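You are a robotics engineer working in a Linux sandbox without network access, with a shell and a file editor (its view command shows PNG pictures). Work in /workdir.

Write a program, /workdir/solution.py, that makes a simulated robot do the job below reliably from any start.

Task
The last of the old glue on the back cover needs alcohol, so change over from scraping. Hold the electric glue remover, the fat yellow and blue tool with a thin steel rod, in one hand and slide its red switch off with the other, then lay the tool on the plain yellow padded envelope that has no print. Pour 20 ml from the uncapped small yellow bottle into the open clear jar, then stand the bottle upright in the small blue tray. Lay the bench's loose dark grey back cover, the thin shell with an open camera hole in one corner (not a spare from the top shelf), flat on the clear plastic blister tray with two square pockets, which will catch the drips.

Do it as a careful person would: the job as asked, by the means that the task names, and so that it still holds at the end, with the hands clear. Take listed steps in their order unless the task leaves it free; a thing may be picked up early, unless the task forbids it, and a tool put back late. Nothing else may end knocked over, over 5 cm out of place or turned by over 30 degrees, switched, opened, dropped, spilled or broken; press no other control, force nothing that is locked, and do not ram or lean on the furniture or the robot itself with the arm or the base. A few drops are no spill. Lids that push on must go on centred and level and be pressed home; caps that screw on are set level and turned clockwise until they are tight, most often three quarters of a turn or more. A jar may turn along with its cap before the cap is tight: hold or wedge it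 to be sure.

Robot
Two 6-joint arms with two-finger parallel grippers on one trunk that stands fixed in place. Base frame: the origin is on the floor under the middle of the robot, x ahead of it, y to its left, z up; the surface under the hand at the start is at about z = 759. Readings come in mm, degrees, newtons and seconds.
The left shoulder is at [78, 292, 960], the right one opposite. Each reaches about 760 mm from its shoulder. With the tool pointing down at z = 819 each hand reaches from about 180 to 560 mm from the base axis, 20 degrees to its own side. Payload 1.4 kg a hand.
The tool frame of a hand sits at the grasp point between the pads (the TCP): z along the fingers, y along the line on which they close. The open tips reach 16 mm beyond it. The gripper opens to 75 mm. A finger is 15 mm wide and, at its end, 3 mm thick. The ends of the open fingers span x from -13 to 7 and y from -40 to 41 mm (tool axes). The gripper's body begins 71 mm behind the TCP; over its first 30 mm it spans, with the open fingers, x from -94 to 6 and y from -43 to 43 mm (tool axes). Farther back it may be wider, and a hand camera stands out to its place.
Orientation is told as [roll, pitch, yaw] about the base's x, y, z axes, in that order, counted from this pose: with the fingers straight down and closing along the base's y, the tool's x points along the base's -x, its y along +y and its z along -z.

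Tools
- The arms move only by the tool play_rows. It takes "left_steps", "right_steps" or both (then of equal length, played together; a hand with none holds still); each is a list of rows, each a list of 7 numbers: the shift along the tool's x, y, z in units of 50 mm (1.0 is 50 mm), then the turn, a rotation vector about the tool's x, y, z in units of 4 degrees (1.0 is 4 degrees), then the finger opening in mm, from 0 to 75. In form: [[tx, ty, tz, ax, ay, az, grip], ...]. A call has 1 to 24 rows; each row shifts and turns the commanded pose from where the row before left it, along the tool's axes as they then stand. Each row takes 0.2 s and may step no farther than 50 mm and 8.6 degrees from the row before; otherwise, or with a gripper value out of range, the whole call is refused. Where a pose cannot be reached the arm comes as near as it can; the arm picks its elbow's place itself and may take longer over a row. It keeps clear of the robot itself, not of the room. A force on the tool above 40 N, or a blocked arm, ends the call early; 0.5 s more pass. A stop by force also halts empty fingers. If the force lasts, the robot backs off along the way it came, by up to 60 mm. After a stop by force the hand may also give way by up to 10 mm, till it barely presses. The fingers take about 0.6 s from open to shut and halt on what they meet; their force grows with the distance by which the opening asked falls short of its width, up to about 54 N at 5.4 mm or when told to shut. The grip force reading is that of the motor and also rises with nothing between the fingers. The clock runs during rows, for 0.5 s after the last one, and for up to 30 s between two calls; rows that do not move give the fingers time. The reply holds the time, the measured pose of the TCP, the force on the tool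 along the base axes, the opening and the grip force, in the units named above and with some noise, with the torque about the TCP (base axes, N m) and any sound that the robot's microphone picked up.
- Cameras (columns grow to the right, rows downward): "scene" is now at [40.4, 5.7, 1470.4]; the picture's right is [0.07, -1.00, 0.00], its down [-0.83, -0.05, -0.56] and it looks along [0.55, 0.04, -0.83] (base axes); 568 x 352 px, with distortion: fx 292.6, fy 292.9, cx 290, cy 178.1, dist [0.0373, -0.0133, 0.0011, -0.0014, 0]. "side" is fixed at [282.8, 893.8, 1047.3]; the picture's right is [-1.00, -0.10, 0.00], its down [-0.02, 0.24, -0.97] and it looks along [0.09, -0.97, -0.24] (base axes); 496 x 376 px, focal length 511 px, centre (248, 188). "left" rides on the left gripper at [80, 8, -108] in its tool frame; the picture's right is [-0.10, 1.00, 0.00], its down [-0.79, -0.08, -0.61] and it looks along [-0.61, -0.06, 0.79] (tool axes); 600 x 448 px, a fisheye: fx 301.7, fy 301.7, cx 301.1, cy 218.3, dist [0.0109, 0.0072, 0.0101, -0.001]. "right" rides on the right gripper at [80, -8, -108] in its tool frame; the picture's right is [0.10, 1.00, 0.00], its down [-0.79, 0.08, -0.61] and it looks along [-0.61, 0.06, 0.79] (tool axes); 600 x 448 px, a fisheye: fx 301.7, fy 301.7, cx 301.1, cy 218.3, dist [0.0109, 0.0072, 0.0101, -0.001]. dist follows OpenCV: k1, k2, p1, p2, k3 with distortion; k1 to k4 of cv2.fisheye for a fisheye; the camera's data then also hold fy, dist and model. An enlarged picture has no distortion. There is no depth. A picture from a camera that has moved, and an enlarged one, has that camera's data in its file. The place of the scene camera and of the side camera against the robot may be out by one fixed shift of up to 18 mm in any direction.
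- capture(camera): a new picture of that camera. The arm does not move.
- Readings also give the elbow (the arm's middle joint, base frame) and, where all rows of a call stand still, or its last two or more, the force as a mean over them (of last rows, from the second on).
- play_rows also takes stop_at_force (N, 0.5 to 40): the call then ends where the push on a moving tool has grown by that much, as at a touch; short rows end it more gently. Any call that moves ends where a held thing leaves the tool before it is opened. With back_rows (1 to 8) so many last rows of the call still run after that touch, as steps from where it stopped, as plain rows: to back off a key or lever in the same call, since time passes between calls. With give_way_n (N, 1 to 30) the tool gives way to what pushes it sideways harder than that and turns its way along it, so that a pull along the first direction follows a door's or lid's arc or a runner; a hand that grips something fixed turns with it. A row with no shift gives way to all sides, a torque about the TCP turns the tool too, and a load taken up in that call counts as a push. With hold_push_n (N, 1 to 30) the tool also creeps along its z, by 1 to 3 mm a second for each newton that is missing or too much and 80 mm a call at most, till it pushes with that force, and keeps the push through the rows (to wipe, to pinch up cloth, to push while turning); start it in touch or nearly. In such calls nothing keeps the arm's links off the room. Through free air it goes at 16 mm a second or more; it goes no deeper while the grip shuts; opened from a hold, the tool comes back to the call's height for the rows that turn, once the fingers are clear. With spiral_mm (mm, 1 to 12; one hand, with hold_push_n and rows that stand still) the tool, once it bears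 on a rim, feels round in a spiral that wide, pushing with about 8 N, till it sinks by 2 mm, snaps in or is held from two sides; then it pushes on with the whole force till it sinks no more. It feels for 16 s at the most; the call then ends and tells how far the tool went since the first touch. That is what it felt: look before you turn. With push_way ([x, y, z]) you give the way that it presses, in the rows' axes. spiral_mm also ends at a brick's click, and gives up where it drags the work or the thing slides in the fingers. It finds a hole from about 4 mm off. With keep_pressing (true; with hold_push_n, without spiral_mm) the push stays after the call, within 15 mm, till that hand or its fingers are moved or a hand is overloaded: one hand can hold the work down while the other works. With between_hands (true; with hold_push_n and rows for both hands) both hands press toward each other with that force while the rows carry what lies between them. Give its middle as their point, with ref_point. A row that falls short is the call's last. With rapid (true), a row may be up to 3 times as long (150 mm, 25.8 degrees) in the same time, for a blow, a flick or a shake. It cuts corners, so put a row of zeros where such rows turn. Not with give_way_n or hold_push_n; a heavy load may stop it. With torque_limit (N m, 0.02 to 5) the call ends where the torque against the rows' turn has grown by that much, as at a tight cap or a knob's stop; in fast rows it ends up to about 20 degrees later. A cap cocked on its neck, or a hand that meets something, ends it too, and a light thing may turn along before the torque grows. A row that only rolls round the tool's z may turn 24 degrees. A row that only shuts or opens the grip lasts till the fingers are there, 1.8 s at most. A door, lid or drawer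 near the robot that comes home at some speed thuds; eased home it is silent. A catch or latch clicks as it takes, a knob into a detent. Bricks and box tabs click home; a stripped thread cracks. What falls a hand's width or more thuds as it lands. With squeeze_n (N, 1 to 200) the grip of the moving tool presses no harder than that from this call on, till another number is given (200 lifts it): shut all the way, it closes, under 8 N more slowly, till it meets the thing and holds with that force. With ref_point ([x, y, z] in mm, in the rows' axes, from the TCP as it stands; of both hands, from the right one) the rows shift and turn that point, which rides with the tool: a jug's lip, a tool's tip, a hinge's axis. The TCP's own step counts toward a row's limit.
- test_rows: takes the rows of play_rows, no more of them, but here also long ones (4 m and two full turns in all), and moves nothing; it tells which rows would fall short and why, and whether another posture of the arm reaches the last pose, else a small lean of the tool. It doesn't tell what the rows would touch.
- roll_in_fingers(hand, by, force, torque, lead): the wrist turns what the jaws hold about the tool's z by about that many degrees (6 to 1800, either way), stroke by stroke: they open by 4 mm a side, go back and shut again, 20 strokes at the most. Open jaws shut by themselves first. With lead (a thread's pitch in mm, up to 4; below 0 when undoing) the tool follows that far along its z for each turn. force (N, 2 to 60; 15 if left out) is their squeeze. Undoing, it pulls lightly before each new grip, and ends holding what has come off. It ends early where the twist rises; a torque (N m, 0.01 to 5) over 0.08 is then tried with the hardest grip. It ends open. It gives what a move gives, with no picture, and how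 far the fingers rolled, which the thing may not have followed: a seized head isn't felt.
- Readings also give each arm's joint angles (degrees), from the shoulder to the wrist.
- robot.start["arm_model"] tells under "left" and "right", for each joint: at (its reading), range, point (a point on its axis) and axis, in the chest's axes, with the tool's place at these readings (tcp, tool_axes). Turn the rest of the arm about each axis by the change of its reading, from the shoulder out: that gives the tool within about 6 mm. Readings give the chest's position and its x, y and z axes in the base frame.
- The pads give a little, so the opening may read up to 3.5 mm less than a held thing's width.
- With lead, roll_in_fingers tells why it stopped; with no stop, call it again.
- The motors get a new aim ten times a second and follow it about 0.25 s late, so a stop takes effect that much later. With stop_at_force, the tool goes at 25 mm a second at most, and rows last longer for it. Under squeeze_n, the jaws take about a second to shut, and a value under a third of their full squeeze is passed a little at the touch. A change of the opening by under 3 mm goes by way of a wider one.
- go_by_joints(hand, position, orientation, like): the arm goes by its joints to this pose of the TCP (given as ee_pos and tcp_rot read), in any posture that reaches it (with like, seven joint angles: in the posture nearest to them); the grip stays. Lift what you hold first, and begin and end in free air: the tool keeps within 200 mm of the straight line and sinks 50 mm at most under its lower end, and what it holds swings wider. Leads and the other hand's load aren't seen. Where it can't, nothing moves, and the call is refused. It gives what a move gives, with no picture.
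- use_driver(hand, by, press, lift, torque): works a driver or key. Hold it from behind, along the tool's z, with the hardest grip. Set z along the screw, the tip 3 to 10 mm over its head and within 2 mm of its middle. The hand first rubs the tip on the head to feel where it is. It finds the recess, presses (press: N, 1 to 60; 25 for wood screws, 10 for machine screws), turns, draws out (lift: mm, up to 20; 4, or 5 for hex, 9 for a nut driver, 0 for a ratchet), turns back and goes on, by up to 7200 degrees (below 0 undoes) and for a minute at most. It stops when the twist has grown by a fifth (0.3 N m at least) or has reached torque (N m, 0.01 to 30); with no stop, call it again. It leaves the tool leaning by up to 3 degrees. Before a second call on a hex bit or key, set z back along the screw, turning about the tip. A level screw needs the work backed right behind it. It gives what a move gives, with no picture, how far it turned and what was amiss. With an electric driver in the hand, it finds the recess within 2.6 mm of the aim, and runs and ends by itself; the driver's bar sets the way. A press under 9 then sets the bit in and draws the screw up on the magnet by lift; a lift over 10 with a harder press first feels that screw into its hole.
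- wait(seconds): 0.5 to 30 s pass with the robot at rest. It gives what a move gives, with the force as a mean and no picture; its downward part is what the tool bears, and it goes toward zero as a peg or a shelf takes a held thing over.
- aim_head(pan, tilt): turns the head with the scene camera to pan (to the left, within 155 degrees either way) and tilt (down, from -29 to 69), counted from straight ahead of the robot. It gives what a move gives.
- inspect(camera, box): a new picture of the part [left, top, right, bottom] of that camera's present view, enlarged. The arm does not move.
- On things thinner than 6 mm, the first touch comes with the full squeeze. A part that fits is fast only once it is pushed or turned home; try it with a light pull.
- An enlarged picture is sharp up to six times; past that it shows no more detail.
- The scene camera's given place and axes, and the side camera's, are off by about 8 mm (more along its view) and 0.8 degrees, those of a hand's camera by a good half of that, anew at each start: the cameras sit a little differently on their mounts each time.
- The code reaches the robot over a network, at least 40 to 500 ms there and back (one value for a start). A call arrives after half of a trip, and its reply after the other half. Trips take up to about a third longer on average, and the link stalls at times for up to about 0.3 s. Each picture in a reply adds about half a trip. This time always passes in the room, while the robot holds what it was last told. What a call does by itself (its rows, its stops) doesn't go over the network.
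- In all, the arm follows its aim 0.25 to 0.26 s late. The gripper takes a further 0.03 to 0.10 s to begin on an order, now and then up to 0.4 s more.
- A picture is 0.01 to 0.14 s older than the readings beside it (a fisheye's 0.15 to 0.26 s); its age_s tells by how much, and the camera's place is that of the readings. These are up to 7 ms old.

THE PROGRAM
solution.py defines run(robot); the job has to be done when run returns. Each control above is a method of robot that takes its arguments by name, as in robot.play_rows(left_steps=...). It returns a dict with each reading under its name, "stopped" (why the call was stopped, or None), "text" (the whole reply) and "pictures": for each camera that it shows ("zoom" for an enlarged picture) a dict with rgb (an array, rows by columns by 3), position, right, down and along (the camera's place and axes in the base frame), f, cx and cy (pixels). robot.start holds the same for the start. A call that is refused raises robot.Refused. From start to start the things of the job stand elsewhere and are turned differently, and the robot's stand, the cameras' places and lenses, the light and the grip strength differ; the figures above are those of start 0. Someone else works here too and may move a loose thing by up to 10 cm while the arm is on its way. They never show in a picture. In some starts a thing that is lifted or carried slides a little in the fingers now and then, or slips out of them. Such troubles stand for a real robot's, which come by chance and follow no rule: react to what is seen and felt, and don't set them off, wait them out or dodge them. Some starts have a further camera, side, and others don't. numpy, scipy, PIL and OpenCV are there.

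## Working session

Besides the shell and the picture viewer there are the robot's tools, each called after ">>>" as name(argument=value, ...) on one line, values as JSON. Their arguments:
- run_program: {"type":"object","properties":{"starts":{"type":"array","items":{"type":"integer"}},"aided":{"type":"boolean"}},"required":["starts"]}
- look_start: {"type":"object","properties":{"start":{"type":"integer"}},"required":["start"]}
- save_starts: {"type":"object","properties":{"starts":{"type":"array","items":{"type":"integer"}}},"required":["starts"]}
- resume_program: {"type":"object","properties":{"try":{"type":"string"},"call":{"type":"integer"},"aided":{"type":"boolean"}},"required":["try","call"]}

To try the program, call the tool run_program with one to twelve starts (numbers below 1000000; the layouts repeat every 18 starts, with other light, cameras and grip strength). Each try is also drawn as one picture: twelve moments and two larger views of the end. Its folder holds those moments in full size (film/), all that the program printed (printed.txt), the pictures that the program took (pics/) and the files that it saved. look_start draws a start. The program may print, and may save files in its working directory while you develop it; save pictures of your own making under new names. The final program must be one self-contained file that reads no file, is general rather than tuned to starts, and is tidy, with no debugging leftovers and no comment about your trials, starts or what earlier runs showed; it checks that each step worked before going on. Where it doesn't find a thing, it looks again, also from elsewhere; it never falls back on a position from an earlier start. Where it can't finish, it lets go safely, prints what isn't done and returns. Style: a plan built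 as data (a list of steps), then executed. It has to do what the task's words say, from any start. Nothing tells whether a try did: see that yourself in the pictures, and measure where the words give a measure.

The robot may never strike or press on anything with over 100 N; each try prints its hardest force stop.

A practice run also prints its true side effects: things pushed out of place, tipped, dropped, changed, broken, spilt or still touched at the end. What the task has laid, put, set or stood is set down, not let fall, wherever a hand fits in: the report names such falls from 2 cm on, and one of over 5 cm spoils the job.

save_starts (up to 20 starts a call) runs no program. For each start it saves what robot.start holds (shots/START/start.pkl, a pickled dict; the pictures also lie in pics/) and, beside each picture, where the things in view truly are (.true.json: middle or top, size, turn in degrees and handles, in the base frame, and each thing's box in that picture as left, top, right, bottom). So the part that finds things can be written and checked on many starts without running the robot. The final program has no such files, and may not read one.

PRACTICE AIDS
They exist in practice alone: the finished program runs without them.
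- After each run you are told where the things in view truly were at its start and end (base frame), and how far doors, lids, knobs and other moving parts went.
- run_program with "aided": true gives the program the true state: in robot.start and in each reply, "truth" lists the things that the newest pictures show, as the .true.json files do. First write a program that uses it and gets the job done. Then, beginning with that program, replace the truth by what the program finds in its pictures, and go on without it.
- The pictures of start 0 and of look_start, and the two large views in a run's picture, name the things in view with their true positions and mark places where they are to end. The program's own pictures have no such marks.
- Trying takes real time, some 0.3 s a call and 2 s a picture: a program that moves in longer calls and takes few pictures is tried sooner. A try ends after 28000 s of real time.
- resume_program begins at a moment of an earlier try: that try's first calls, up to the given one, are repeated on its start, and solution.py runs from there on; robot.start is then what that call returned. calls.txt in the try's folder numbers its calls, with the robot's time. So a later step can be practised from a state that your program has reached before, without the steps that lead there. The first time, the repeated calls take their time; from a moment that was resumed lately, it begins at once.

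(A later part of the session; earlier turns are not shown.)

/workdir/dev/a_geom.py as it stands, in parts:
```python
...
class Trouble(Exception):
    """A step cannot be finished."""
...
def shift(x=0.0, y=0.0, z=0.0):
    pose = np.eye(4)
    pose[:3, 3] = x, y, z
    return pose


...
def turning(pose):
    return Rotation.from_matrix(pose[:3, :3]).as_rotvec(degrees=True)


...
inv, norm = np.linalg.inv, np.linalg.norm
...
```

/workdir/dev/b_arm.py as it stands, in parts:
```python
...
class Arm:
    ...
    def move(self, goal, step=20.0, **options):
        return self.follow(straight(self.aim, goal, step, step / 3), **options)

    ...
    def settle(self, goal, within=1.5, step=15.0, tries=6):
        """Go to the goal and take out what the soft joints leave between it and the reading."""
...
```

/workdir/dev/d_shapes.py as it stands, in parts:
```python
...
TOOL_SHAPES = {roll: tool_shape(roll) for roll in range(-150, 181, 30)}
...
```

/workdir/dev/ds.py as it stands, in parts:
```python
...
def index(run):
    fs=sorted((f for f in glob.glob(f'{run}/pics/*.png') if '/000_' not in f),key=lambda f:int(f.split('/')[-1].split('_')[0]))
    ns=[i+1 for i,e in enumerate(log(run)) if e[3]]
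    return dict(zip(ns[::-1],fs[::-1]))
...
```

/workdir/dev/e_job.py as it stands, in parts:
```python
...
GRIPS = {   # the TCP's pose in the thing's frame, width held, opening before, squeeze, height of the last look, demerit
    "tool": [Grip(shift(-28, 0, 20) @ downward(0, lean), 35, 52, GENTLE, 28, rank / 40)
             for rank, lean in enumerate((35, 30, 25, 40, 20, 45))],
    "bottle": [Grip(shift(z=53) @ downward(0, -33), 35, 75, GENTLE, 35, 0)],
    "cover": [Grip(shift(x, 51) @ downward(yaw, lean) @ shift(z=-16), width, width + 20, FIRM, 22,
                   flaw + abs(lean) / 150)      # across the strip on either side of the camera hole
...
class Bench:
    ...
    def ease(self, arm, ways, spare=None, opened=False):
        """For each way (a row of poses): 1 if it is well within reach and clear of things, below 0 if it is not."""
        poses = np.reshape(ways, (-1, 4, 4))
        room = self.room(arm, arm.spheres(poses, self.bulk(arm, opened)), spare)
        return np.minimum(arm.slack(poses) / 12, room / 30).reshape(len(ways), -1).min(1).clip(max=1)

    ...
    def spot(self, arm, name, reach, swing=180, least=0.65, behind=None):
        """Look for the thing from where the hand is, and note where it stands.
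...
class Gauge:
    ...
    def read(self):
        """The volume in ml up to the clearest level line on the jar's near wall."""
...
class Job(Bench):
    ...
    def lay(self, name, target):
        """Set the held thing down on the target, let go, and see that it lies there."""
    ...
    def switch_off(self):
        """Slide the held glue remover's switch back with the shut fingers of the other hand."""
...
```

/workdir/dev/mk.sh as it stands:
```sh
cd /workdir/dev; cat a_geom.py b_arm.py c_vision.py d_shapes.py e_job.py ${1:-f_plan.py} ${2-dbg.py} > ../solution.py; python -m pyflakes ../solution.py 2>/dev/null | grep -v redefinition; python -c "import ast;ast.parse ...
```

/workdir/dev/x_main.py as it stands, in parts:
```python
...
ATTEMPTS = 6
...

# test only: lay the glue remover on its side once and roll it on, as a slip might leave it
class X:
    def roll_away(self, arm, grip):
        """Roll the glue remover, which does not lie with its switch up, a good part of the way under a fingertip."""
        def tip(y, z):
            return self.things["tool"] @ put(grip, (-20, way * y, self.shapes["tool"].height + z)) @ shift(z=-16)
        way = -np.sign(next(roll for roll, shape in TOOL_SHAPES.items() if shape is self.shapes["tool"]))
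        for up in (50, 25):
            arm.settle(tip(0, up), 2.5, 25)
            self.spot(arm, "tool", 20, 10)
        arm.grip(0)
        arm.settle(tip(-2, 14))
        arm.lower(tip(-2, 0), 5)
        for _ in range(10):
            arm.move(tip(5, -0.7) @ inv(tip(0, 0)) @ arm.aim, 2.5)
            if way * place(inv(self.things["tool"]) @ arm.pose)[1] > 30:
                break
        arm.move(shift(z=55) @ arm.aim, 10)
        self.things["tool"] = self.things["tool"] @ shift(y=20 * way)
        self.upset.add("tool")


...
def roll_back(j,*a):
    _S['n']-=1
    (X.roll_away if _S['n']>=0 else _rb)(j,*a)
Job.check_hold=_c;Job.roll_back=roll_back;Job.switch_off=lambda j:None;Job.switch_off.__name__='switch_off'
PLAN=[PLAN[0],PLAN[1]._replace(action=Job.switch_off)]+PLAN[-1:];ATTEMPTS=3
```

```bash
cd /workdir/dev && sed -n 420,660p e_job.py; cat f_plan.py
```

```text
            self.spot(arm, "tool", 20, 10)
        arm.grip(0)
        arm.settle(tip(-2, 14))
        arm.lower(tip(-2, 0), 5)
        for _ in range(10):
            arm.move(tip(5, -0.7) @ inv(tip(0, 0)) @ arm.aim, 2.5)
            if way * place(inv(self.things["tool"]) @ arm.pose)[1] > 30:
                break
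        arm.move(shift(z=55) @ arm.aim, 10)
        self.things["tool"] = self.things["tool"] @ shift(y=20 * way)
        self.upset.add("tool")

    def lay(self, name, target):
        """Set the held thing down on the target, let go, and see that it lies there."""
        self.need(target)
        arm, support = self.hand, SUPPORTS[target]

        def goals():
            return [self.things[target] @ rest @ inv(self.seat) for rest in support.rests]

        def astray(pose):
            return (abs(place(inv(self.things[target]) @ pose)[:2]) > support.leeway).any()
        for _ in range(3):
            expected = goals()[self.choose(arm, goals(), target)]
            self.look(arm, target, expected)
            index = np.argmin([norm(turning(inv(expected) @ goal)) for goal in goals()])
            goal = goals()[index]
            if norm(place(goal) - place(expected)) < 50 and self.among_best(arm, goal, goals(), target):
                break
        self.check_way(arm, goal, target)
        for aside in (True, False):
            self.travel(arm, halfway(arm.pose, goals()[index]) if aside else shift(z=48) @ goals()[index])
            self.check_hold()
            self.spot(arm, target, 20, 10, 0.55, behind=name)
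        arm.settle(shift(z=38) @ goals()[index], 2)
        height = arm.lower(goals()[index])
        self.spot(arm, target, 12, 10, 0.55, behind=name)
        if abs(height) > DEEPEST or astray(arm.pose @ self.seat):
            arm.move(shift(z=60) @ arm.aim)
            raise Trouble(f"the {name} did not come to rest on the {target}")
        self.let_go()
        if not self.spot(arm, name, 25, 20):
            self.look(arm, name, shift(z=-60) @ arm.aim)
        self.things[target][2, 3] = self.things[name][2, 3] - support.rests[0][2, 3]
        if not self.spot(arm, target, 30, 10, 0.6, behind=name):
            self.spot(arm, target, 120, behind=name)
        if astray(self.things[name]):
            raise Trouble(f"the {name} does not lie well on the {target}")

    def let_go(self):
        arm, name = self.hand, self.held
        self.things[name] = upright(arm.pose @ self.seat)
        self.held = self.hand = None
        arm.grip(min(arm.width + 8, 75))
        arm.grip(self.grip.opening)
        arm.move(shift(z=30) @ arm.aim, 8)
        arm.move(shift(z=55) @ arm.aim)

    def meeting(self, holder, pusher):
        """Where to hold the glue remover, and the pusher's pose in its frame with the tip at the switch."""
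        lean = np.clip(85 - np.degrees(np.arccos(-self.seat[2, 2])), 45, 62)
        pushes = [shift(SWITCH_FRONT, 0, 25) @ turn(y=lean) @ downward(yaw) @ shift(3, 0, -16) for yaw in (90, -90)]
        options = [(shift(x, y, z) @ turn(z=yaw), push) for z in (910, 940) for x in (400, 360, 440)
                   for y in (0, 60, -60) for yaw in range(-120, 121, 15) for push in pushes]
        holding = self.ease(holder, [[spot @ inv(self.seat)] for spot, _ in options])
        pushing = self.ease(pusher, [[spot @ shift(x, 0, z) @ push for x, z in ((-15, 0), (60, 60))]
                                     for spot, push in options])
        return options[np.minimum(holding, pushing).argmax()]

    def see_switch(self, pusher, tool, reach, least):
        """The held glue remover's pose as the pusher sees it, and whether its switch is off (None if hidden)."""
        shape = SHAPES["tool"]
        view = self.view(pusher, carry(tool, shape.points), reach)
        tool, merit = shape.find(view, tool, reach, 15)
        if merit < least:
            raise Trouble("the glue remover is not to be seen in the other hand")
        slot = np.arange(-16, 8, 0.2)
        points = np.stack([np.c_[slot, np.full((len(slot), 2), (y, 27.5))] for y in (-1.5, 0, 1.5)])
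        red = slot[view.sample(tint(view.rgb, "red"), view.pixels(carry(tool, points))).mean(0) > 0.5]
        return tool, red.min() < SWITCH_BACK - 0.75 * SWITCH_TRAVEL if len(red) > 12 else None

    def lamp_lit(self, pusher, tool):
        """Whether the glue remover's lamp, a white spot in a faint green glow, shows."""
        view = self.view(pusher, carry(tool, SHAPES["tool"].points), 15)
        red, green, blue = cv2.split(view.rgb)
        white = ramp(np.minimum(red, blue), 0.55, 0.7)
        glow = ramp(green - np.maximum(red, blue), 0.02, 0.06) * ramp(green, 0.35, 0.25)
        both = cv2.GaussianBlur(white, (0, 0), 4) * cv2.GaussianBlur(glow, (0, 0), 4)
        around = np.vstack([ring(radius, 0) for radius in range(1, 22)]) + LAMP
        return view.sample(both, view.pixels(carry(tool, around))).max() > 0.02

    def switch_off(self):
        """Slide the held glue remover's switch back with the shut fingers of the other hand."""
        holder, pusher = self.hand, self.other(self.hand)
        spot, push = self.meeting(holder, pusher)
        self.travel(holder, spot @ inv(self.seat))
        holder.grip(0, squeeze_n=FIRM)
        self.check_hold()
        holder.settle(spot @ inv(self.seat), 3)
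        pusher.opening, tool = 0.0, holder.pose @ self.seat
        self.travel(pusher, tool @ shift(70, 0, 70) @ push)
        try:
            for effort in (1, 2, 3, None):
                for away, reach, least in ((40, 40, 0.38), (20, 15, 0.25)):     # close by, the hand shades the switch
                    pusher.settle(tool @ shift(away, 0, away) @ push, 2.5)
                    tool, off = self.see_switch(pusher, tool, reach, least)
                if off:
                    return
                if effort:
                    self.stroke(pusher, tool, push, effort)
            raise Trouble("the switch stays on")
        finally:
            pusher.move(tool @ shift(80, 0, 70) @ push)
            pusher.opening = 75.0
            self.park(pusher)

    def stroke(self, pusher, tool, push, effort):
        """Set the fingertip down before the switch, draw it backward until the lamp goes out, and lift it off.

        Both arms give way under the push, so the way that is asked is far longer than the switch's.
        """
        seat, start = inv(self.hand.pose) @ tool, shift(x=7) @ push
        pusher.settle(tool @ shift(z=14) @ start)
        pusher.lower(tool @ start, 1 + 2 * effort)
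        for drawn in range(6, 66, 6):
            ahead, astray, _ = place(inv(self.hand.pose @ seat) @ pusher.pose) - place(start)
            dark = drawn >= 21 * effort and not self.lamp_lit(pusher, self.hand.pose @ seat)
            pusher.move(tool @ shift(-6, np.clip(-0.7 * astray, -4, 4)) @ inv(tool) @ pusher.aim, 2)
            if dark or ahead < -34:
                break
        pusher.move(tool @ shift(0.5 * drawn, 0, 16) @ inv(tool) @ pusher.aim, 8)

    def pour_places(self, arm, watcher):
        """The best way and spin to tilt the bottle, and the best pose for the other hand to watch the jar from."""
        jar, eye = self.things["jar"], self.cameras[watcher].seat
        ways = np.array([[jar @ pouring(*pour, tilt) @ inv(self.seat) for tilt in POUR_TILTS] for pour in POURS])
        clear = self.gaps("jar", arm.spheres(ways.reshape(-1, 4, 4), self.bulk(arm))).reshape(len(ways), -1).min(1)
        merits = np.minimum(self.ease(arm, ways, "jar"), clear / 14) + 0.6 * self.cameras[arm].share_seen(
            ways[:, 2], self.outline("jar"), self.blockers(arm)) - [0.3 * self.tried["pour", way] for way, _ in POURS]
        options = []
        for far in (330, 400, 470, 540):
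            posts = np.array([jar @ shift(z=30) @ downward(yaw, lean) @ shift(*-place(eye @ shift(z=far)))
                              for lean in (24, 16) for yaw in range(0, 360, 15)])
            posts = posts[np.argsort(-watcher.slack(posts))[:16]]
            sight = np.array([(*place(eye @ shift(z=depth)), 8) for depth in range(far - 60, 140, -20)])
            room = self.room(watcher, watcher.spheres(posts, np.vstack([self.bulk(watcher), sight])), "jar")
            ease = np.minimum(watcher.slack(posts) / 8, room / 20).clip(max=1)
            body, sight = watcher.spheres(posts, self.bulk(watcher)), (carry(posts, sight[:, :3]), sight[:, 3])
            for index in np.argsort(-merits)[:12]:
                pourer = arm.spheres(ways[index], self.bulk(arm))
                apart, unhidden = (gaps_between(body, pourer) - 25) / 25, gaps_between(sight, pourer).clip(max=45) / 50
                scores = merits[index] + np.minimum(ease, apart) + unhidden - far / 2000 - (posts[:, 2, 2] < -0.94) / 10
                options.append((scores.max(), *POURS[index], posts[scores.argmax()]))
        return max(options, key=lambda item: item[0])[1:]

    def watch(self, watcher, post):
        """Bring the free hand's camera to the post and set a gauge up on the jar."""
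        for up in (0, 25, -20):
            self.travel(watcher, shift(z=up) @ post)
            self.link.call("wait", seconds=1)
            view = self.view(watcher, np.vstack([self.outline("jar") + [0, 0, z] for z in (-50, 50)]), 80)
            jar, merit = self.shapes["jar"].find(view, self.things["jar"], 130, depths=np.linspace(-0.32, 0.32, 9))
            if merit > 0.6:
                return Gauge(self.cameras[watcher], jar)
        raise Trouble("the jar is not to be seen from the side")

    def pour(self, amount):
        """Pour so many ml from the held bottle into the jar, while the other hand's camera watches the level."""
        self.need("jar")
        arm, watcher = self.hand, self.other(self.hand)

        def goal(tilt):
            return self.things["jar"] @ pouring(way, spin, tilt) @ inv(self.seat)
        way, spin, post = self.pour_places(arm, watcher)
        self.look(arm, "jar", shift(z=-60) @ goal(0))
        arm.grip(0, squeeze_n=FIRM)
        self.check_hold()
        way, spin, post = self.pour_places(arm, watcher)
        self.tried["pour", way] += 1
        self.travel(arm, shift(z=25) @ goal(25))
        try:
            self.meter(self.watch(watcher, post), goal, amount)
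        finally:
            self.park(watcher)

    def meter(self, gauge, goal, amount):
        """Tilt the bottle little by little until the amount is in the jar; goal gives the hand's pose for a tilt."""
        arm, tilt, marks = self.hand, 25.0, []

        def tilt_by(angle, step):
            nonlocal tilt
            stops = tilt + np.linspace(0, angle, int(abs(angle) / step) + 2)[1:]
            path, tilt = [goal(stop) @ inv(goal(tilt)) @ arm.aim for stop in stops], tilt + angle
            return arm.follow(path)

        def measure():
            """How much is still to be poured, and how fast it flows."""
            marks.append((self.link.reading["t"], tilt, gauge.read()))
            self.shapes["jar"] = jar_shape(ring(JAR_RADIUS, gauge.level))
            (then, _, before), (now, _, volume) = marks[-2:][0], marks[-1]
            self.first_volumes = [*self.first_volumes, volume][:5]
            return amount + np.median(self.first_volumes) - volume, (volume - before) / max(now - then, 1)

        def advance(left):
            """Tilt on; as long as nothing flows, with the lip brought over the jar afresh, at first in wide steps."""
            nonlocal tilt
            if not any(at > tilt - 11 and volume < marks[-1][2] - 1.5 for _, at, volume in marks):
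                self.check_hold()
                if not (self.spot(arm, "jar", 15, least=0.6) or tilt > 60 or self.spot(arm, "jar", 60)):
                    raise Trouble("the jar is not to be seen under the bottle")
                if tilt < 68:
                    tilt += np.interp(tilt, (45, 65), (10, 5))
                    arm.settle(goal(tilt), 2.5, 8, 3)
                    return True
                gap = carry(goal(tilt) @ self.seat, MOUTH) - carry(arm.pose @ self.seat, MOUTH)
                if norm(gap) > 3:
                    arm.move(shift(*0.6 * gap.clip(-10, 10)) @ arm.aim, 4)
            return tilt_by(np.clip(left / 7, 0.5, 1.5), 2)

        try:
            left, rate = measure()
            for _ in range(4):
                while left + SWELL * (rate > 0.3) > max(1.2 * rate, GUSH / 2):
                    if rate > left / 12 + 0.1:
                        self.link.call("wait", seconds=0.5)
                    elif tilt > 115 or not advance(left):
                        raise Trouble(f"only {amount - left:.0f} ml could be poured")
                    left, rate = measure()
                tilt_by(-14, 6)
                self.link.call("wait", seconds=2)
                left, rate = measure()[0], 0.0
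                if left < 0.6 * GUSH:
                    break
                tilt_by(11, 3)
        finally:
            if self.held:
                tilt_by(-tilt, 7)
        print(f"{'Done' if abs(left) < 4 else 'Not done exactly'}: {amount - left:.1f} of {amount} ml poured")

    def clear_away(self):
        """Set down what is still held on a free spot, and take the hands out of the way."""
        if self.held:
            arm, name = self.hand, self.held
            self.park(self.other(arm))
            poses = [put(self.things[name], [*place(self.things[name])[:2], TABLE]) @ pose for pose in ROUND]
            goals = [pose @ inv(self.seat) for pose in (poses[:1] if SHAPES[name].turns else poses)]
            goal = goals[self.ease(arm, [[goal] for goal in goals]).argmax()]
            self.travel(arm, shift(z=50) @ goal)
            arm.lower(shift(z=-15) @ goal)
            self.let_go()
        self.park(*self.arms)


# ---------------------------------------------------------------- the plan

Step = namedtuple("Step", "text holding action arguments")
TOOL, BOTTLE, COVER = ("tool", "envelope"), ("bottle", "tray"), ("cover", "blister")    # a thing and where it goes
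PLAN = [
    Step("find the things", None, Job.prepare, ()),
    Step("slide the glue remover's switch off", TOOL, Job.switch_off, ()),
    Step("lay the glue remover on the envelope", TOOL, Job.lay, TOOL),
    Step("pour 20 ml into the jar", BOTTLE, Job.pour, (20,)),
    Step("stand the bottle in the blue tray", BOTTLE, Job.lay, BOTTLE),
    Step("lay the back cover on the blister tray", COVER, Job.lay, COVER),
    Step("take the hands clear", None, Job.clear_away, ()),
]
ATTEMPTS = 6


def carry_out(job, step):
    """Do the step, first picking up what it needs in the hand; returns None, or why it could not be done.

    Where it keeps failing, the thing is put back and taken afresh.
    """
    for attempt in range(ATTEMPTS):
        try:
            if step.holding and (job.held != step.holding[0] or attempt in (2, 4)):
                if job.held:
                    job.clear_away()
                job.take(*step.holding)
            return step.action(job, *step.arguments)
        except (Trouble, LookupError, ValueError, cv2.error) as trouble:    # the latter from a useless picture
            reason = str(trouble) or type(trouble).__name__
    return reason


def run(robot):
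    job = Job(robot)
    for step in PLAN:
        reason = carry_out(job, step)
        if reason:
            print(f"Not done: {step.text} ({reason})")
```

```bash
cd /workdir/dev && cat a_geom.py b_arm.py d_shapes.py; grep -n "def roll_back" -A22 e_job_v20.py
```

```text
from collections import Counter, namedtuple
from itertools import product

import cv2
import numpy as np
from scipy.spatial import ConvexHull
from scipy.spatial.distance import cdist
from scipy.spatial.transform import Rotation

TABLE = 759.0


class Trouble(Exception):
    """A step cannot be finished."""


# ---------------------------------------------------------------- poses (4 x 4, mm and degrees)

def shift(x=0.0, y=0.0, z=0.0):
    pose = np.eye(4)
    pose[:3, 3] = x, y, z
    return pose


def turn(x=0.0, y=0.0, z=0.0):
    pose = np.eye(4)
    pose[:3, :3] = cv2.Rodrigues(np.radians([x, y, z]))[0]
    return pose


def place(pose):
    return pose[..., :3, 3]


def turning(pose):
    return Rotation.from_matrix(pose[:3, :3]).as_rotvec(degrees=True)


def heading(pose):
    return np.degrees(np.arctan2(pose[1, 0], pose[0, 0]))


def carry(pose, points):
    return np.asarray(points, float) @ np.swapaxes(pose[..., :3, :3], -1, -2) + (
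        place(pose) if pose.ndim == 2 else place(pose)[:, None])


def put(pose, point):
    """The same orientation at another place."""
    return shift(*(np.asarray(point) - place(pose))) @ pose


def upright(pose):
    return shift(*place(pose)) @ turn(z=heading(pose))


def unit(vectors):
    return vectors / (np.linalg.norm(vectors, axis=-1, keepdims=True) + 1e-9)


def straight(start, end, step=20.0, swing=6.0):
    """Poses along the straight way from start to end, without the start."""
    way, angle = place(end) - place(start), turning(inv(start) @ end)
    count = int(np.ceil(max(np.linalg.norm(way) / step, np.linalg.norm(angle) / swing, 1e-6)))
    return [shift(*way * k) @ start @ turn(*angle * k) for k in np.arange(1, count + 1) / count]


def downward(yaw=0.0, lean=0.0):
    """Fingers down, leaning toward the yaw direction; a negative lean lifts the camera."""
    return turn(z=yaw) @ turn(y=-lean) @ DOWN


inv, norm = np.linalg.inv, np.linalg.norm
DOWN = np.diag([-1.0, 1.0, -1.0, 1.0])


# ---------------------------------------------------------------- arms

UPPER_ARM, FOREARM, CRANK, WRIST_LINK = 264.0, 252.2, 13.76, 74.0
WRIST = np.array([-44.0, 0.0, -166.4])      # where the last two joint axes meet, tool frame
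LIMITS = np.array([(-80, -40, 26, -85, -76, -115), (80, 120, 168, 85, 76, 115)])
PLATFORM_FRONT, PLATFORM_TOP = 172.0, 872.0    # with the margin that the arms keep from it
DEEPEST = 28.0                              # how far below its expected height a surface is felt for
FINGER = np.array([(5, 16, 3), (-6, 16, 3), (-20, -3, 6), (-35, -22, 9), (-48, -35, 16), (-60, -45, 20),
                   (-77, -52, 25), (-94, -55, 26), (-94, -68, 26), (-44, -68, 26), (6, -68, 26),
                   (6, -55, 26), (6, -38, 17), (6, -18, 8), (6, 0, 5)], float)    # x, z, thickness


def hand_spheres(opening, side):
    """The gripper as rows of x, y, z, radius in the tool frame."""
    rows = [(x, s * (opening / 2 + t * outer), z, 0) for x, z, t in FINGER for s in (-1, 1) for outer in (0, 1)]
    rows += [(x, y, z, 0) for x in (6, -19, -44, -69, -94) for y in (-43, -21, 0, 21, 43) for z in (-72, -90)]
    rows += [(-44, 0, -105, 31), (-44, 0, -135, 31), (-44, 0, -166, 42), (-84, 0, -100, 16),
             (80, 8 * side, -108, 18), (50, 6 * side, -110, 8), (20, 4 * side, -112, 8)]
    return np.array(rows, float)


class Arm:
    def __init__(self, link, name):
        self.link, self.name = link, name
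        self.side = 1 if name == "left" else -1
        self.shoulder = np.array(link.reading["chest position"]) + [60, 300 * self.side, 0]
        self.bias = np.eye(4)                # the hand's true turn against its reading, as the camera shows it
        self.aim = self.pose
        self.opening = 75.0

    @property
    def pose(self):
        reading = self.link.reading
        roll, pitch, yaw = reading[self.name + "_tcp_rot"]
        return shift(*reading[self.name + "_ee_pos"]) @ turn(z=yaw) @ turn(y=pitch) @ turn(x=roll) @ DOWN @ self.bias

    @property
    def width(self):
        return self.link.reading[self.name + "_gripper_width"]

    @property
    def squeeze(self):
        return self.link.reading[self.name + "_finger_force"]

    def level_by(self, seen):
        """Correct the hand's tilt by a thing that is known to stand level; returns the thing's corrected pose."""
        before = self.pose
        correction = inv(before) @ put(turn(*np.degrees(np.cross(seen[:3, 2], [0, 0, 1]))) @ before, place(before))
        self.bias, self.aim = self.bias @ correction, self.aim @ correction
        return upright(self.pose @ inv(before) @ seen)

    def joints(self, poses):
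        """Joint angles with the elbow up: azimuth, shoulder, elbow, wrist pitch, wrist swing, roll."""
        poses = poses @ inv(self.bias)
        x, z = poses[..., :3, 0], poses[..., :3, 2]
        way = place(poses) + poses[..., :3, :3] @ WRIST - self.shoulder
        out = unit(way * [1, 1, 0])
        across = np.cross([0, 0, 1], out)
        pitch = np.arctan2((z * out).sum(-1), z[..., 2]) % (2 * np.pi)
        swing = np.arcsin(np.clip((z * across).sum(-1), -1, 1))
        plain = np.cos(pitch)[..., None] * out - np.sin(pitch)[..., None] * [0, 0, 1]
        roll = np.arctan2((np.cross(plain, x) * z).sum(-1), (plain * x).sum(-1))
        reach = (way * out).sum(-1) - 20 - WRIST_LINK * np.sin(pitch)
        rise = way[..., 2] - WRIST_LINK * np.cos(pitch)
        bend = np.arccos(np.clip((reach ** 2 + rise ** 2 - UPPER_ARM ** 2 - FOREARM ** 2)
                                 / (2 * UPPER_ARM * FOREARM), -1, 1))
        bent = bend.clip(min=np.radians(LIMITS[0, 2] - CRANK))      # the others allow for an elbow at its limit
        upper = np.arctan2(reach, rise) - np.arctan2(FOREARM * np.sin(bent), UPPER_ARM + FOREARM * np.cos(bent))
        angles = np.arctan2(out[..., 1], out[..., 0]), upper, bend, pitch - upper - bent, swing, roll
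        return np.degrees(np.stack(angles, -1)) + [0, 0, CRANK, -CRANK, 0, 0]

    def forward(self, q):
        pose = shift(*self.shoulder) @ turn(z=q[0]) @ shift(x=20) @ turn(y=q[1]) @ shift(z=UPPER_ARM)
        pose = pose @ turn(y=q[2] - CRANK) @ shift(z=FOREARM) @ turn(y=q[3] + CRANK) @ shift(z=WRIST_LINK)
        return pose @ turn(x=-q[4]) @ turn(z=q[5]) @ shift(*-WRIST) @ self.bias

    def slack(self, poses):
        """Degrees left to the nearest joint limit; those of a nearly straight elbow give little reach."""
        q = self.joints(np.asarray(poses))
        return np.minimum((q - LIMITS[0]) * [1, 1, 0.5, 1, 1, 1], LIMITS[1] - q).min(-1)

    def spheres(self, poses, own):
        """Centres (poses x n x 3) and radii: the hand's own, the wrist's motor, the elbow's bulge, the forearm (5)."""
        q = np.radians(self.joints(poses))
        out = np.stack([np.cos(q[:, 0]), np.sin(q[:, 0]), 0 * q[:, 0]], -1)

        def along(angle, length, above=0):
            sin, cos = np.sin(angle)[:, None], np.cos(angle)[:, None]
            return (length * sin - above * cos) * out + (length * cos + above * sin) * [0, 0, 1]
        elbow, fore = self.shoulder + 20 * out + along(q[:, 1], UPPER_ARM), q[:, 1] + q[:, 2] - np.radians(CRANK)
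        links = [along(fore, FOREARM) + along(q[:, 1:4].sum(1), WRIST_LINK, 66), along(fore, 32, 50)]
        links = elbow[:, None] + np.stack(links + [along(fore, k * FOREARM / 4) for k in range(5)], 1)
        return np.concatenate([carry(poses, own[:, :3]), links], 1), np.r_[own[:, 3], 38, 78, 55, 50, 47, 45, 50]

    def body_gaps(self, spheres):
        """For each pose of the spheres, the least gap from hand and load to the robot's platform or the upper arm."""
        centres, radii, upper = spheres[0][:, :-7], spheres[1][:-7], spheres[0][:, -5:-4] - self.shoulder
        platform = np.maximum(centres[..., 0] - PLATFORM_FRONT, centres[..., 2] - PLATFORM_TOP)
        share = ((centres - self.shoulder) * upper).sum(-1, keepdims=True) / (upper ** 2).sum(-1, keepdims=True)
        beside = norm(centres - self.shoulder - share.clip(0, 1) * upper, axis=-1) - 73
        return (np.minimum(platform, beside) - radii).min(1)

    def arc(self, start, end, step):
        """Poses along the way by joints from start to end, without the start."""
        first, last = np.clip(self.joints(np.array([start, end])), *LIMITS)
        count = int(max(norm(place(end) - place(start)) / step, abs(last - first).max() / step * 5)) + 1
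        return [self.forward(first + (last - first) * k / count) for k in range(1, count + 1)]

    def follow(self, path, opening=None, **options):
        """Play the poses, one a row. Returns False where the arm was stopped or fell short."""
        if opening is not None:
            self.opening = float(opening)
        path = [pose for before, after in zip([self.aim, *path], path) for pose in straight(before, after, 48, 8.4)]
        for first in range(0, len(path), 24):
            rows = []
            for pose in path[first:first + 24]:
                step, self.aim = self.bias @ inv(self.aim) @ pose @ inv(self.bias), pose
                rows.append([*map(float, place(step) / 50), *map(float, turning(step) / 4), self.opening])
            reply = self.link.call("play_rows", **{self.name + "_steps": rows}, **options)
            lag = inv(self.aim) @ self.pose         # short rows can fall short without a word
            if reply["stopped"] or "short" in reply["text"] or norm(turning(lag)) > 7 or norm(place(lag)) > 45:
                self.aim = self.pose
                return False
        return True

    def move(self, goal, step=20.0, **options):
        return self.follow(straight(self.aim, goal, step, step / 3), **options)

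    def grip(self, opening, **options):
        self.follow([self.aim] * 3, opening, **options)

    def toward(self, goal, share):
        """The aim that takes the hand this share of the way from where it reads to the goal."""
        gap, angle = place(goal) - place(self.pose), turning(goal @ inv(self.pose))
        return put(turn(*share * angle) @ self.aim, place(self.aim) + share * gap)

    def settle(self, goal, within=1.5, step=15.0, tries=6):
        """Go to the goal and take out what the soft joints leave between it and the reading."""
        for _ in range(tries):
            if norm(place(goal) - place(self.pose)) < within and norm(turning(goal @ inv(self.pose))) < 0.6 * within:
                break
            if not self.move(self.toward(goal, 0.9), step) or norm(place(self.aim) - place(self.pose)) > 22:
                break
        return norm(place(goal) - place(self.pose)) < 3 * within + 2

    def lower(self, goal, press=4.0):
        """Sink in short steps until the hand rests on something; returns how far above the goal that is.

        It rests when so many mm of asked way are lost. Sticking joints lose some too, so it takes more at the
        outset and high above the goal.
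        """
        height, lost, moving = self.pose[2, 3] - goal[2, 3], 0.0, False
        for _ in range(40):
            if height < -DEEPEST or lost >= (press + np.clip(0.7 * (height - 3), 0, 15) if moving else 22):
                break
            step, aim = np.clip(height / 2.5, 2.0, 10.0), self.toward(goal, 0.6 * (height > 3))
            if not self.move(shift(z=self.aim[2, 3] - aim[2, 3] - step) @ aim, 6):
                break
            sunk = height - (self.pose[2, 3] - goal[2, 3])
            height, moving = height - sunk, moving or sunk > 0.6 * step
            lost = lost + step - sunk if sunk < 0.4 * step else 0.0
        return height


class Link:
    """The robot and its newest readings."""

    def __init__(self, robot):
        self.robot, self.reading = robot, dict(robot.start)

    def call(self, control, **arguments):
        try:
            reply = getattr(self.robot, control)(**arguments)
        except self.robot.Refused as refusal:
            raise Trouble(f"{control} was refused: {refusal}")
        self.reading.update(reply)
        return reply


def girdle(x, scale=1.0):
    """The glue remover's cross-section at x; its rod points along +x."""
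    circle = ring(1.0, 0.0)[:, :2]
    section = np.sign(circle) * abs(circle) ** 0.7 * [17.7, 12.3] * scale
    return np.c_[np.full(len(section), x), section[:, 0], section[:, 1] + 12.5]


def fingertips(opening):
    """The outline of both fingers as the hand's own camera sees it, tool frame."""
    inner = np.array([(-35.6, 0, -22), (-26.4, 0, -6), (-20.4, 0, 3), (-14, 0, 10), (-8.6, 0, 16), (-6, 0, 17),
                      (-1.5, 0, 17)])
    outer = np.array([(6, 0.9, 11.3), (6, 2.4, 6.3), (6, 4.3, -5), (6, 6, -14.3), (6, 13.3, -31.7)])
    return Shape(0, 0, 0, lines=[(line + [0, opening / 2, 0]) * [1, s, 1] for line in (inner, outer) for s in (-1, 1)])


def front_arc(radius, z):
    """The part of a ring that faces +x."""
    angles = np.radians(np.arange(-70, 71, 5))
    return np.c_[radius * np.cos(angles), radius * np.sin(angles), np.full(len(angles), z)]


def jar_shape(line):
    """The clear jar, with one more line that shows in it."""
    wall = [ring(27.6, 0), ring(30, 3.5), ring(30, 46), ring(27.9, 53), ring(27.9, 64)]
    return Shape(30, 64, 0, lines=[ring(27.9, 64), ring(25.8, 64), line], solids=[np.vstack(wall)])


def tool_shape(roll):
    """The glue remover as it lies when rolled about its rod; at 0 the switch is on top."""
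    own = shift(z=-carry(turn(x=roll), girdle(0) - [0, 0, 12.5])[:, 2].min()) @ turn(x=roll) @ shift(z=-12.5)
    body = [girdle(x, scale) for x, scale in ((-50.5, 0.25), (-48, 0.66), (-43, 0.93), (-36, 1),
                                              (36, 1), (43, 0.93), (48, 0.78), (50.5, 0.59))]
    slot = [rounded(16.4, 9.3, 0.5, 25, -4.1), [(-14, -7.3, 24.5), (7, -7.3, 24.5)]]
    skin = dotted(girdle(0))
    skin = skin[carry(turn(x=roll), skin[:, 3:])[:, 1] < -0.7, :3]
    blue, yellow = skin[:, 1] < np.where(skin[:, 2] < 12, 2, -9), skin[:, 1] > 7
    zones = [("blue", 1, skin[blue], (-10, -3, 4)), ("yellow", 1.5, skin[yellow], (-41, -10, -3, 4)),
             ("pale", 1, skin, (12, 20, 28, 36))]
    return Shape(55, carry(own, girdle(0))[:, 2].max(), 360, lines=[] if roll else slot,
                 bands=[carry(own, line) for line in [girdle(x) for x in (-36, -13.8, 7, 39)] + slot * bool(roll)],
                 solids=[carry(own, np.vstack(body))], extra=[carry(own, (x, 0, 12.5)) for x in (70, 85, 100, 113)],
                 patches=[(colour, weight, carry(own, np.vstack([part + [x, 0, 0] for x in xs])))
                          for colour, weight, part, xs in zones if len(part)])


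JAR_RADIUS, FIRST_LEVEL = 28.17, 26.5       # of the liquid in the jar
TOOL_SHAPES = {roll: tool_shape(roll) for roll in range(-150, 181, 30)}
SHAPES = {
    "envelope": Shape(98, 3, 180, lines=[rounded(92, 172, 1, 2), rounded(80, 159.5, 4, 3.5)],
                      patches=[("yellow", 1, area(80, 160, 2)), ("yellow", -1, rounded(104, 184, 4, 2))]),
    "cover": Shape(87, 2, 360, lines=[rounded(73, 158, 9, 1.5), rounded(28.3, 39.5, 7, 1.5, -16.3, 52.7)],
                   patches=[("slate", 0.4, area(62, 100, 2, 0, -22)), ("slate", -0.1, area(18, 28, 2, -16, 53))]),
    "blister": Shape(100, 4, 360, lines=[rounded(102.6, 169.5, 7, 1), rounded(94, 160.7, 8, 1),
                                         rounded(87.4, 154, 9, 2.2), rounded(14.4, 14.4, 7.2, 3, -29.4, -65.3),
                                         rounded(33.5, 30.2, 3, 0.6, 4, 35.5), rounded(31.8, 31.6, 3, 0.6, 6, -23.7)],
                     patches=[("glint", 0.5, rounded(72, 130, 5, 3))]),
    "tray": Shape(49, 12, 180, lines=[rounded(80, 56, 6, 12), rounded(74, 50, 3, 12)],
                  patches=[("blue", 1, area(70, 46, 8)), ("blue", -0.5, rounded(100, 76, 10, 8))]),
    "jar": jar_shape(ring(JAR_RADIUS, FIRST_LEVEL)),
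    "bottle": Shape(18, 95, 0, lines=[ring(8.6, 95)], solids=[np.vstack([ring(17.5, 0), ring(18, 66), ring(14.5, 72)])],
                    patches=[("yellow", 1, ring(15, 10)), ("yellow", 1, ring(15, 65))]),
    "cap": Shape(13, 49, 0, solids=[np.vstack([ring(13, 0), ring(13, 22)])],
                 patches=[("dark", 1, ring(7, 12)), ("dark", -1, ring(36, 12))]),
    "tool": TOOL_SHAPES[0],
}
411:    def roll_back(self, arm, grip):
412-        """Nudge the glue remover, which lies on its side, with the shut fingers so that its switch comes up."""
413-        def tip(y, z):
414-            return self.things["tool"] @ put(grip, (-20, y, z)) @ shift(z=-16)
415-        arm.settle(tip(0, 80), 3, 25)
416-        self.spot(arm, "tool", 20, 10)
417-        way = np.sign(next(roll for roll, shape in TOOL_SHAPES.items() if shape is self.shapes["tool"]))
418-        arm.grip(0)
419-        for y, z in ((-31, 50), (-31, 22), (4, 22), (-6, 70)):
420-            arm.settle(tip(way * y, z), 2, 6)
421-        self.things["tool"] = self.things["tool"] @ shift(y=20 * way)
422-
423-    def lay(self, name, target):
424-        """Set the held thing down on the target, let go, and see that it lies there."""
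425-        self.need(target)
426-        arm, support = self.hand, SUPPORTS[target]
427-
428-        def goals():
429-            return [self.things[target] @ rest @ inv(self.seat) for rest in support.rests]
430-
431-        def astray(pose):
432-            return (abs(place(inv(self.things[target]) @ pose)[:2]) > support.leeway).any()
433-        for _ in range(3):
```

```bash
cd /workdir/dev && cp e_job.py e_job_v21.py && python - <<'E'
import re
s=open('e_job.py').read()
a=s.index('    def roll_back(');b=s.index('    def lay(')
new='''    def roll_back(self, arm, grip):
        """Roll the glue remover on toward lying with its switch up: one finger strokes its flank upward and over."""
        def hand(y, z):
            return self.things["tool"] @ shift(0, y, z) @ grip
        self.tried["roll"] += 1
        if self.tried["roll"] > 5:
            raise Trouble("the glue remover does not lie with its switch up")
        roll = next(roll for roll, shape in TOOL_SHAPES.items() if shape is self.shapes["tool"])
        way = max([np.sign(roll)] if roll < 180 else [-1, 1], key=lambda way: self.ease(arm, [[hand(60 * way, 0)]], "tool"))
        for up in (70, 35):
            arm.settle(hand(0, up), 2.5, 25)
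            self.spot(arm, "tool", 20, 10)
        if arm.settle(hand(0, -2), 1.5, 8):
            for y, z in ((4, 0), (10, 2), (16, 7), (22, 12), (28, 17), (34, 21), (42, 24), (52, 26)):
                arm.settle(hand(way * y, z), 1.5, 4, 3)
        arm.move(shift(z=55) @ arm.aim, 10)
        self.things["tool"] = self.things["tool"] @ shift(y=25 * way)
        self.upset.add("tool")

'''
open('e_job.py','w').write(s[:a]+new+s[b:])
E
cat > mkroll.py <<'E'
s=open('e_job.py').read()
f=s[s.index('    def roll_back('):s.index('    def lay(')].replace('def roll_back','def roll_away').replace('[np.sign(roll)]','[-np.sign(roll)]').replace('self.tried["roll"] += 1','pass')
t=open('x_roll2.py').read()
t=t[t.index('_ch=Job'):]
open('x_roll2.py','w').write('\n# test only\nclass X:\n'+f+'\n'+t)
E
python mkroll.py; sed -i 's/ATTEMPTS=3/ATTEMPTS=2/' x_roll2.py; cat f_plan.py x_roll2.py > x_main.py; sh mk.sh x_main.py dbg.py; cat t73.py; python t73.py 030 031 2>&1 | cut -c1-220 | tail -30
```

```text
import sys,re
for r in sys.argv[1:]:
    best={};out=[]
    for l in open('/workdir/runs/%s/log.txt'%r):
        w=l.split()
        if len(w)>4 and w[1]=='see' and w[2].startswith('tool') and w[3] in('spot','survey'):
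            t='%s %s %s %s y%s'%(w[0],w[2][4:] or 0,w[4],re.search(r'\[(.*?)\]',l)[1].split()[:2],re.search(r'yaw (\S+)',l)[1])
            if out and out[-1][0]==w[0]:out[-1]=max(out[-1],(w[0],float(w[4]),t))
            else:out.append((w[0],float(w[4]),t))
        elif len(w)>2 and (w[1]=='!!' or w[1]=='#' or w[1]=='>>' and w[2] in('roll_back','switch_off') or w[1]=='lowered'):out.append(('',0,' '.join(w[1:4] if w[1]=='>>' else w[1:])[:70]))
        if len(w)>2 and w[2]=='switch_off':break
    print(r,' | '.join(o[2] for o in out).replace("'",''))
Traceback (most recent call last):
  File "/workdir/dev/t73.py", line 4, in <module>
    for l in open('/workdir/runs/%s/log.txt'%r):
             ~~~~^^^^^^^^^^^^^^^^^^^^^^^^^^^^^^
FileNotFoundError: [Errno 2] No such file or directory: '/workdir/runs/030/log.txt'
```

```bash
cd /workdir/dev && ls ../runs | tail -12; python t73.py $(ls ../runs | grep -E '^03[01]') 2>&1 | cut -c1-600
```

```text
029_start93
029_start94
029_start95
029_start96
029_start97
029_start98
029_start99
030_start97
031_start92
031_start95
031_start97
031_start99
030_start97 12 0 0.81 [616.6, 227.6] y-36.6 | 14 0 0.99 [627.9, 234.2] y-39.3 | 18 0 0.99 [624.1, 233.7] y-39.3 | 21 0 0.95 [623.7, 234.4] y-38.9 | >> switch_off []
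031_start92 13 0 0.83 [583.1, 170.2] y-38.0 | 15 0 0.98 [583.9, 176.8] y-40.2 | 18 0 0.99 [582.6, 178.9] y-40.8 | 21 0 0.97 [583.4, 182.1] y-40.4 | !! check_hold Trouble(the tool is not in the hand) | !! take Trouble(the tool is not in the hand) | 39 0 0.99 [589.8, 174.] y-37.4 | 42 0 0.98 [585.8, 174.2] y-37.5 | 45 0 0.96 [587.3, 173.4] y-37.3 | >> switch_off []
031_start95 13 0 0.81 [529.4, 179.6] y-37.2 | 15 0 0.99 [538.5, 178.2] y-37.7 | 19 0 0.99 [532.1, 178.3] y-37.6 | 22 0 0.98 [531.6, 176.8] y-37.5 | !! check_hold Trouble(the tool is not in the hand) | !! take Trouble(the tool is not in the hand) | 34 90 1.00 [520.2, 172.4] y-36.8 | >> roll_back [left, | 37 90 0.99 [519., 173.6] y-36.1 | 40 90 0.96 [516.6, 172.7] y-36.2 | lowered -2.4 | 61 0 0.97 [532.8, 192.] y-24.9 | 65 0 0.98 [532.5, 190.4] y-33.7 | 69 0 0.93 [534.3, 194.4] y-33.4 | >> switch_off []
031_start97 13 0 0.83 [626.1, 220.5] y-37.6 | 15 0 0.99 [640.7, 227.6] y-40.8 | 19 0 0.98 [634.9, 227.7] y-40.7 | 22 0 0.98 [634.1, 227.5] y-40.3 | !! check_hold Trouble(the tool is not in the hand) | !! take Trouble(the tool is not in the hand) | 34 0 0.99 [610.2, 228.7] y-40.2 | 38 0 0.98 [615.5, 226.5] y-40.3 | 41 0 0.96 [614.4, 227.] y-40.2 | # play_rows stopped in row 4 (left hand): the held thing left the tool | !! check_hold Trouble(the tool is not in the hand) | !! take Trouble(the tool is not in the hand) | 52 150 1.00 [572.4, 210.4] y-52.9 | >> roll_back [left, | 57 150 0.98 [577.2, 
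031_start99 13 0 0.87 [676.6, 77.6] y-37.8 | 15 0 0.98 [677.6, 79.4] y-41.8 | 21 0 0.98 [684.1, 84.] y-41.4 | 24 0 0.84 [683.2, 85.3] y-41.2 | !! check_hold Trouble(the tool is not in the hand) | !! take Trouble(the tool is not in the hand) | 41 0 0.98 [687.7, 92.1] y-47.5 | 45 0 0.97 [689.4, 89.8] y-47.3 | 48 0 0.86 [688.5, 91.5] y-47.0 | >> switch_off []
```

>>> run_program(starts=[97,95])

```text
start 97: the program ran to its end; ended at 161 s after 73 calls; force stops 0; side effects: none; picture: runs/032_start97/film.png
truly, at the start (base frame, mm): electric glue remover middle [633.0, 229.0, 772.0], turned -38.0 degrees; wide padded envelope middle [422.0, 407.0, 761.0], turned -51.0 degrees; yellow needle bottle middle [352.0, 24.0, 806.0], turned -68.0 degrees; alcohol jar middle [516.0, 210.0, 791.0], turned -64.0 degrees; screw tray middle [362.0, 143.0, 765.0], turned 140.0 degrees; phone back cover middle [350.0, -132.0, 760.0], turned -75.0 degrees; two-pocket blister tray middle [503.0, -211.0, 761.0], turned -8.0 degrees; charging cable middle [635.0, -301.0, 762.0]; replacement screen middle [708.0, -157.0, 761.0], turned -29.0 degrees; clamping rubber band middle [745.0, -245.0, 766.0]; rubber-banded phone middle [745.0, -245.0, 766.0], turned -24.0 degrees; glue tube cap middle [780.0, -380.0, 773.0], turned -90.0 degrees; charging plug middle [646.0, 1.0, 767.0], turned -9.0 degrees; charging board middle [702.0, -45.0, 761.0], turned -94.0 degrees; needle cap middle [550.0, 500.0, 783.0], turned -90.0 degrees; SIM card middle [712.0, -20.0, 762.0], turned -82.0 degrees
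truly, at the end (base frame, mm): electric glue remover middle [615.0, 230.0, 772.0], turned -36.0 degrees; glue remover switch middle [614.0, 231.0, 787.0], slid to 6.0 (shut 0.0, open 6.0); wide padded envelope middle [422.0, 407.0, 761.0], turned -51.0 degrees; yellow needle bottle middle [352.0, 24.0, 806.0], turned -68.0 degrees; alcohol jar middle [514.0, 209.0, 791.0], turned -64.0 degrees; screw tray middle [362.0, 143.0, 765.0], turned 140.0 degrees; phone back cover middle [350.0, -132.0, 760.0], turned -75.0 degrees; two-pocket blister tray middle [503.0, -211.0, 761.0], turned -8.0 degrees; needle cap middle [550.0, 500.0, 783.0], turned -90.0 degrees; jar lid middle [550.0, 600.0, 765.0], turned -90.0 degrees
truly, parts that move: glue remover switch slides from 0 (shut) to 6 (open) mm: 6 at the start, 6 to 6 on the way, 6 at the end; screwdriver swivel turns from 0 (shut) to 360 (open) degrees: 0 at the start, 0 to 0 on the way, 0 at the end; glue remover rod turns from 0 (shut) to 360 (open) degrees: 271293 at the start, 271293 to 891693 on the way, 891693 at the end; charging port slides from 0 (shut) to 0 (open) mm: -0 at the start, -0 to -0 on the way, -0 at the end
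rolled -50 {'n': 1}
32 take the tool is not in the hand

start 95: the program ran to its end; ended at 158 s after 66 calls; force stops 0; side effects: none; picture: runs/032_start95/film.png
truly, at the start (base frame, mm): electric glue remover middle [533.0, 179.0, 772.0], turned -38.0 degrees; glue remover switch middle [532.0, 179.0, 787.0], slid to 6.0 (shut 0.0, open 6.0); wide padded envelope middle [410.0, 338.0, 761.0], turned -59.0 degrees; yellow needle bottle middle [325.0, -120.0, 806.0], turned -22.0 degrees; alcohol jar middle [389.0, -3.0, 791.0], turned 6.0 degrees; screw tray middle [281.0, 7.0, 765.0], turned 104.0 degrees; phone back cover middle [256.0, -235.0, 760.0], turned 169.0 degrees; two-pocket blister tray middle [400.0, -277.0, 761.0], turned 168.0 degrees; charging cable middle [535.0, -351.0, 762.0]; needle cap middle [450.0, 450.0, 783.0], turned -90.0 degrees; replacement screen middle [608.0, -207.0, 761.0], turned -29.0 degrees; screwdriver swivel middle [592.0, 169.0, 768.0], turned to 0.0 degrees (shut 0.0, open 360.0); clamping rubber band middle [645.0, -295.0, 766.0]; rubber-banded phone middle [645.0, -295.0, 766.0], turned -24.0 degrees; jar lid middle [450.0, 550.0, 765.0], turned -90.0 degrees; glue remover rod middle [594.0, 131.0, 773.0], turned to 42996.6 degrees (shut 0.0, open 360.0)
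truly, at the end (base frame, mm): electric glue remover middle [540.0, 185.0, 772.0], turned -42.0 degrees; glue remover switch middle [539.0, 185.0, 787.0], slid to 6.0 (shut 0.0, open 6.0); wide padded envelope middle [410.0, 338.0, 761.0], turned -59.0 degrees; yellow needle bottle middle [325.0, -120.0, 806.0], turned -22.0 degrees; alcohol jar middle [389.0, -3.0, 791.0], turned 6.0 degrees; screw tray middle [281.0, 7.0, 765.0], turned 104.0 degrees; phone back cover middle [256.0, -235.0, 760.0], turned 169.0 degrees; two-pocket blister tray middle [400.0, -277.0, 761.0], turned 168.0 degrees; needle cap middle [450.0, 450.0, 783.0], turned -90.0 degrees; jar lid middle [450.0, 550.0, 765.0], turned -90.0 degrees; charging cable middle [535.0, -351.0, 762.0]; solder reel middle [622.0, 600.0, 771.0], turned -90.0 degrees
truly, parts that move: glue remover switch slides from 0 (shut) to 6 (open) mm: 6 at the start, 6 to 6 on the way, 6 at the end; screwdriver swivel turns from 0 (shut) to 360 (open) degrees: 0 at the start, 0 to 0 on the way, 0 at the end; glue remover rod turns from 0 (shut) to 360 (open) degrees: 42996.6 at the start, 42996.6 to 877437 on the way, 877437 at the end
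rolled 42 {'n': 0}
31 take the tool is not in the hand
```

```bash
cd /workdir/dev && python t73.py 032_start97 032_start95 2>&1 | cut -c1-900; ls ../runs/032_start97 | head -50
```

```text
032_start97 13 0 0.81 [628.4, 221.3] y-38.2 | 15 0 0.99 [641.1, 227.2] y-41.2 | 19 0 0.98 [635., 227.8] y-40.7 | 22 0 0.97 [634.3, 227.4] y-40.2 | !! check_hold Trouble(the tool is not in the hand) | !! take Trouble(the tool is not in the hand) | 34 0 0.99 [611.6, 229.8] y-38.1 | 42 0 0.98 [616.3, 227.4] y-38.1 | 45 0 0.95 [615.5, 226.7] y-38.5 | >> switch_off []
032_start95 13 0 0.80 [529.6, 179.7] y-37.4 | 15 0 0.99 [538.3, 177.8] y-37.9 | 18 0 0.99 [532.8, 177.] y-37.5 | 21 0 0.98 [531.6, 177.1] y-37.7 | !! check_hold Trouble(the tool is not in the hand) | !! take Trouble(the tool is not in the hand) | 33 0 0.98 [534.1, 184.2] y-42.4 | 40 0 0.98 [533.9, 185.1] y-42.2 | 43 0 0.97 [533.1, 185.6] y-41.8 | >> switch_off []
calls.txt
film
film.png
log.pkl
log.txt
pics
printed.txt
solution.py
v003_fingers.jpg
v004_fingers.jpg
v013_blister.jpg
v013_bottle.jpg
v013_cap.jpg
v013_cover.jpg
v013_envelope.jpg
v013_jar.jpg
v013_tool.jpg
v013_tray.jpg
v015_tool.jpg
v016_jar.jpg
v019_tool.jpg
v022_tool.jpg
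v034_tool-120.jpg
v034_tool-150.jpg
v034_tool-30.jpg
v034_tool-60.jpg
v034_tool-90.jpg
v034_tool.jpg
v034_tool120.jpg
v034_tool150.jpg
v034_tool180.jpg
v034_tool30.jpg
v034_tool60.jpg
v034_tool90.jpg
v035_jar.jpg
v042_tool.jpg
v045_tool.jpg
v058_tool.jpg
v060_tool.jpg
views.pkl
```

```bash
cd /workdir/dev && cat > mkroll.py <<'E'
s=open('e_job.py').read()
f=s[s.index('    def roll_back('):s.index('    def lay(')].replace('def roll_back','def roll_away').replace('self.tried["roll"] += 1','pass')
import re
f=re.sub(r'        way = max\(.*?\n        for up',"        way = -1\n        for up",f,flags=re.S)
t='''
_lk=Job.look;_S={'n':2}
def _look(j,arm,name,goal):
    _lk(j,arm,name,goal)
    while name=='tool' and _S['n']>0:
        _S['n']-=1;g=inv(j.things['tool'])@goal if 'g' not in _S else _S['g'];g=min((x.pose for x in GRIPS['tool']),key=lambda p:norm(turning(inv(p)@g)));_S['g']=g
        X.roll_away(j,arm,g);_lk(j,arm,name,j.things['tool']@g)
Job.look=_look;Job.switch_off=lambda j:None;Job.switch_off.__name__='switch_off'
PLAN=[PLAN[0],PLAN[1]._replace(action=Job.switch_off)]+PLAN[-1:];ATTEMPTS=1
'''
open('x_roll3.py','w').write('\n# test only\nclass X:\n'+f+'\n'+t)
E
python mkroll.py; cat f_plan.py x_roll3.py > x_main.py; sh mk.sh x_main.py dbg.py; grep -n "way" x_roll3.py
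```

```text
4:    def roll_away(self, arm, grip):
12:        way = -1
18:                arm.settle(hand(way * y, z), 1.5, 4, 3)
20:        self.things["tool"] = self.things["tool"] @ shift(y=25 * way)
30:        X.roll_away(j,arm,g);_lk(j,arm,name,j.things['tool']@g)
```

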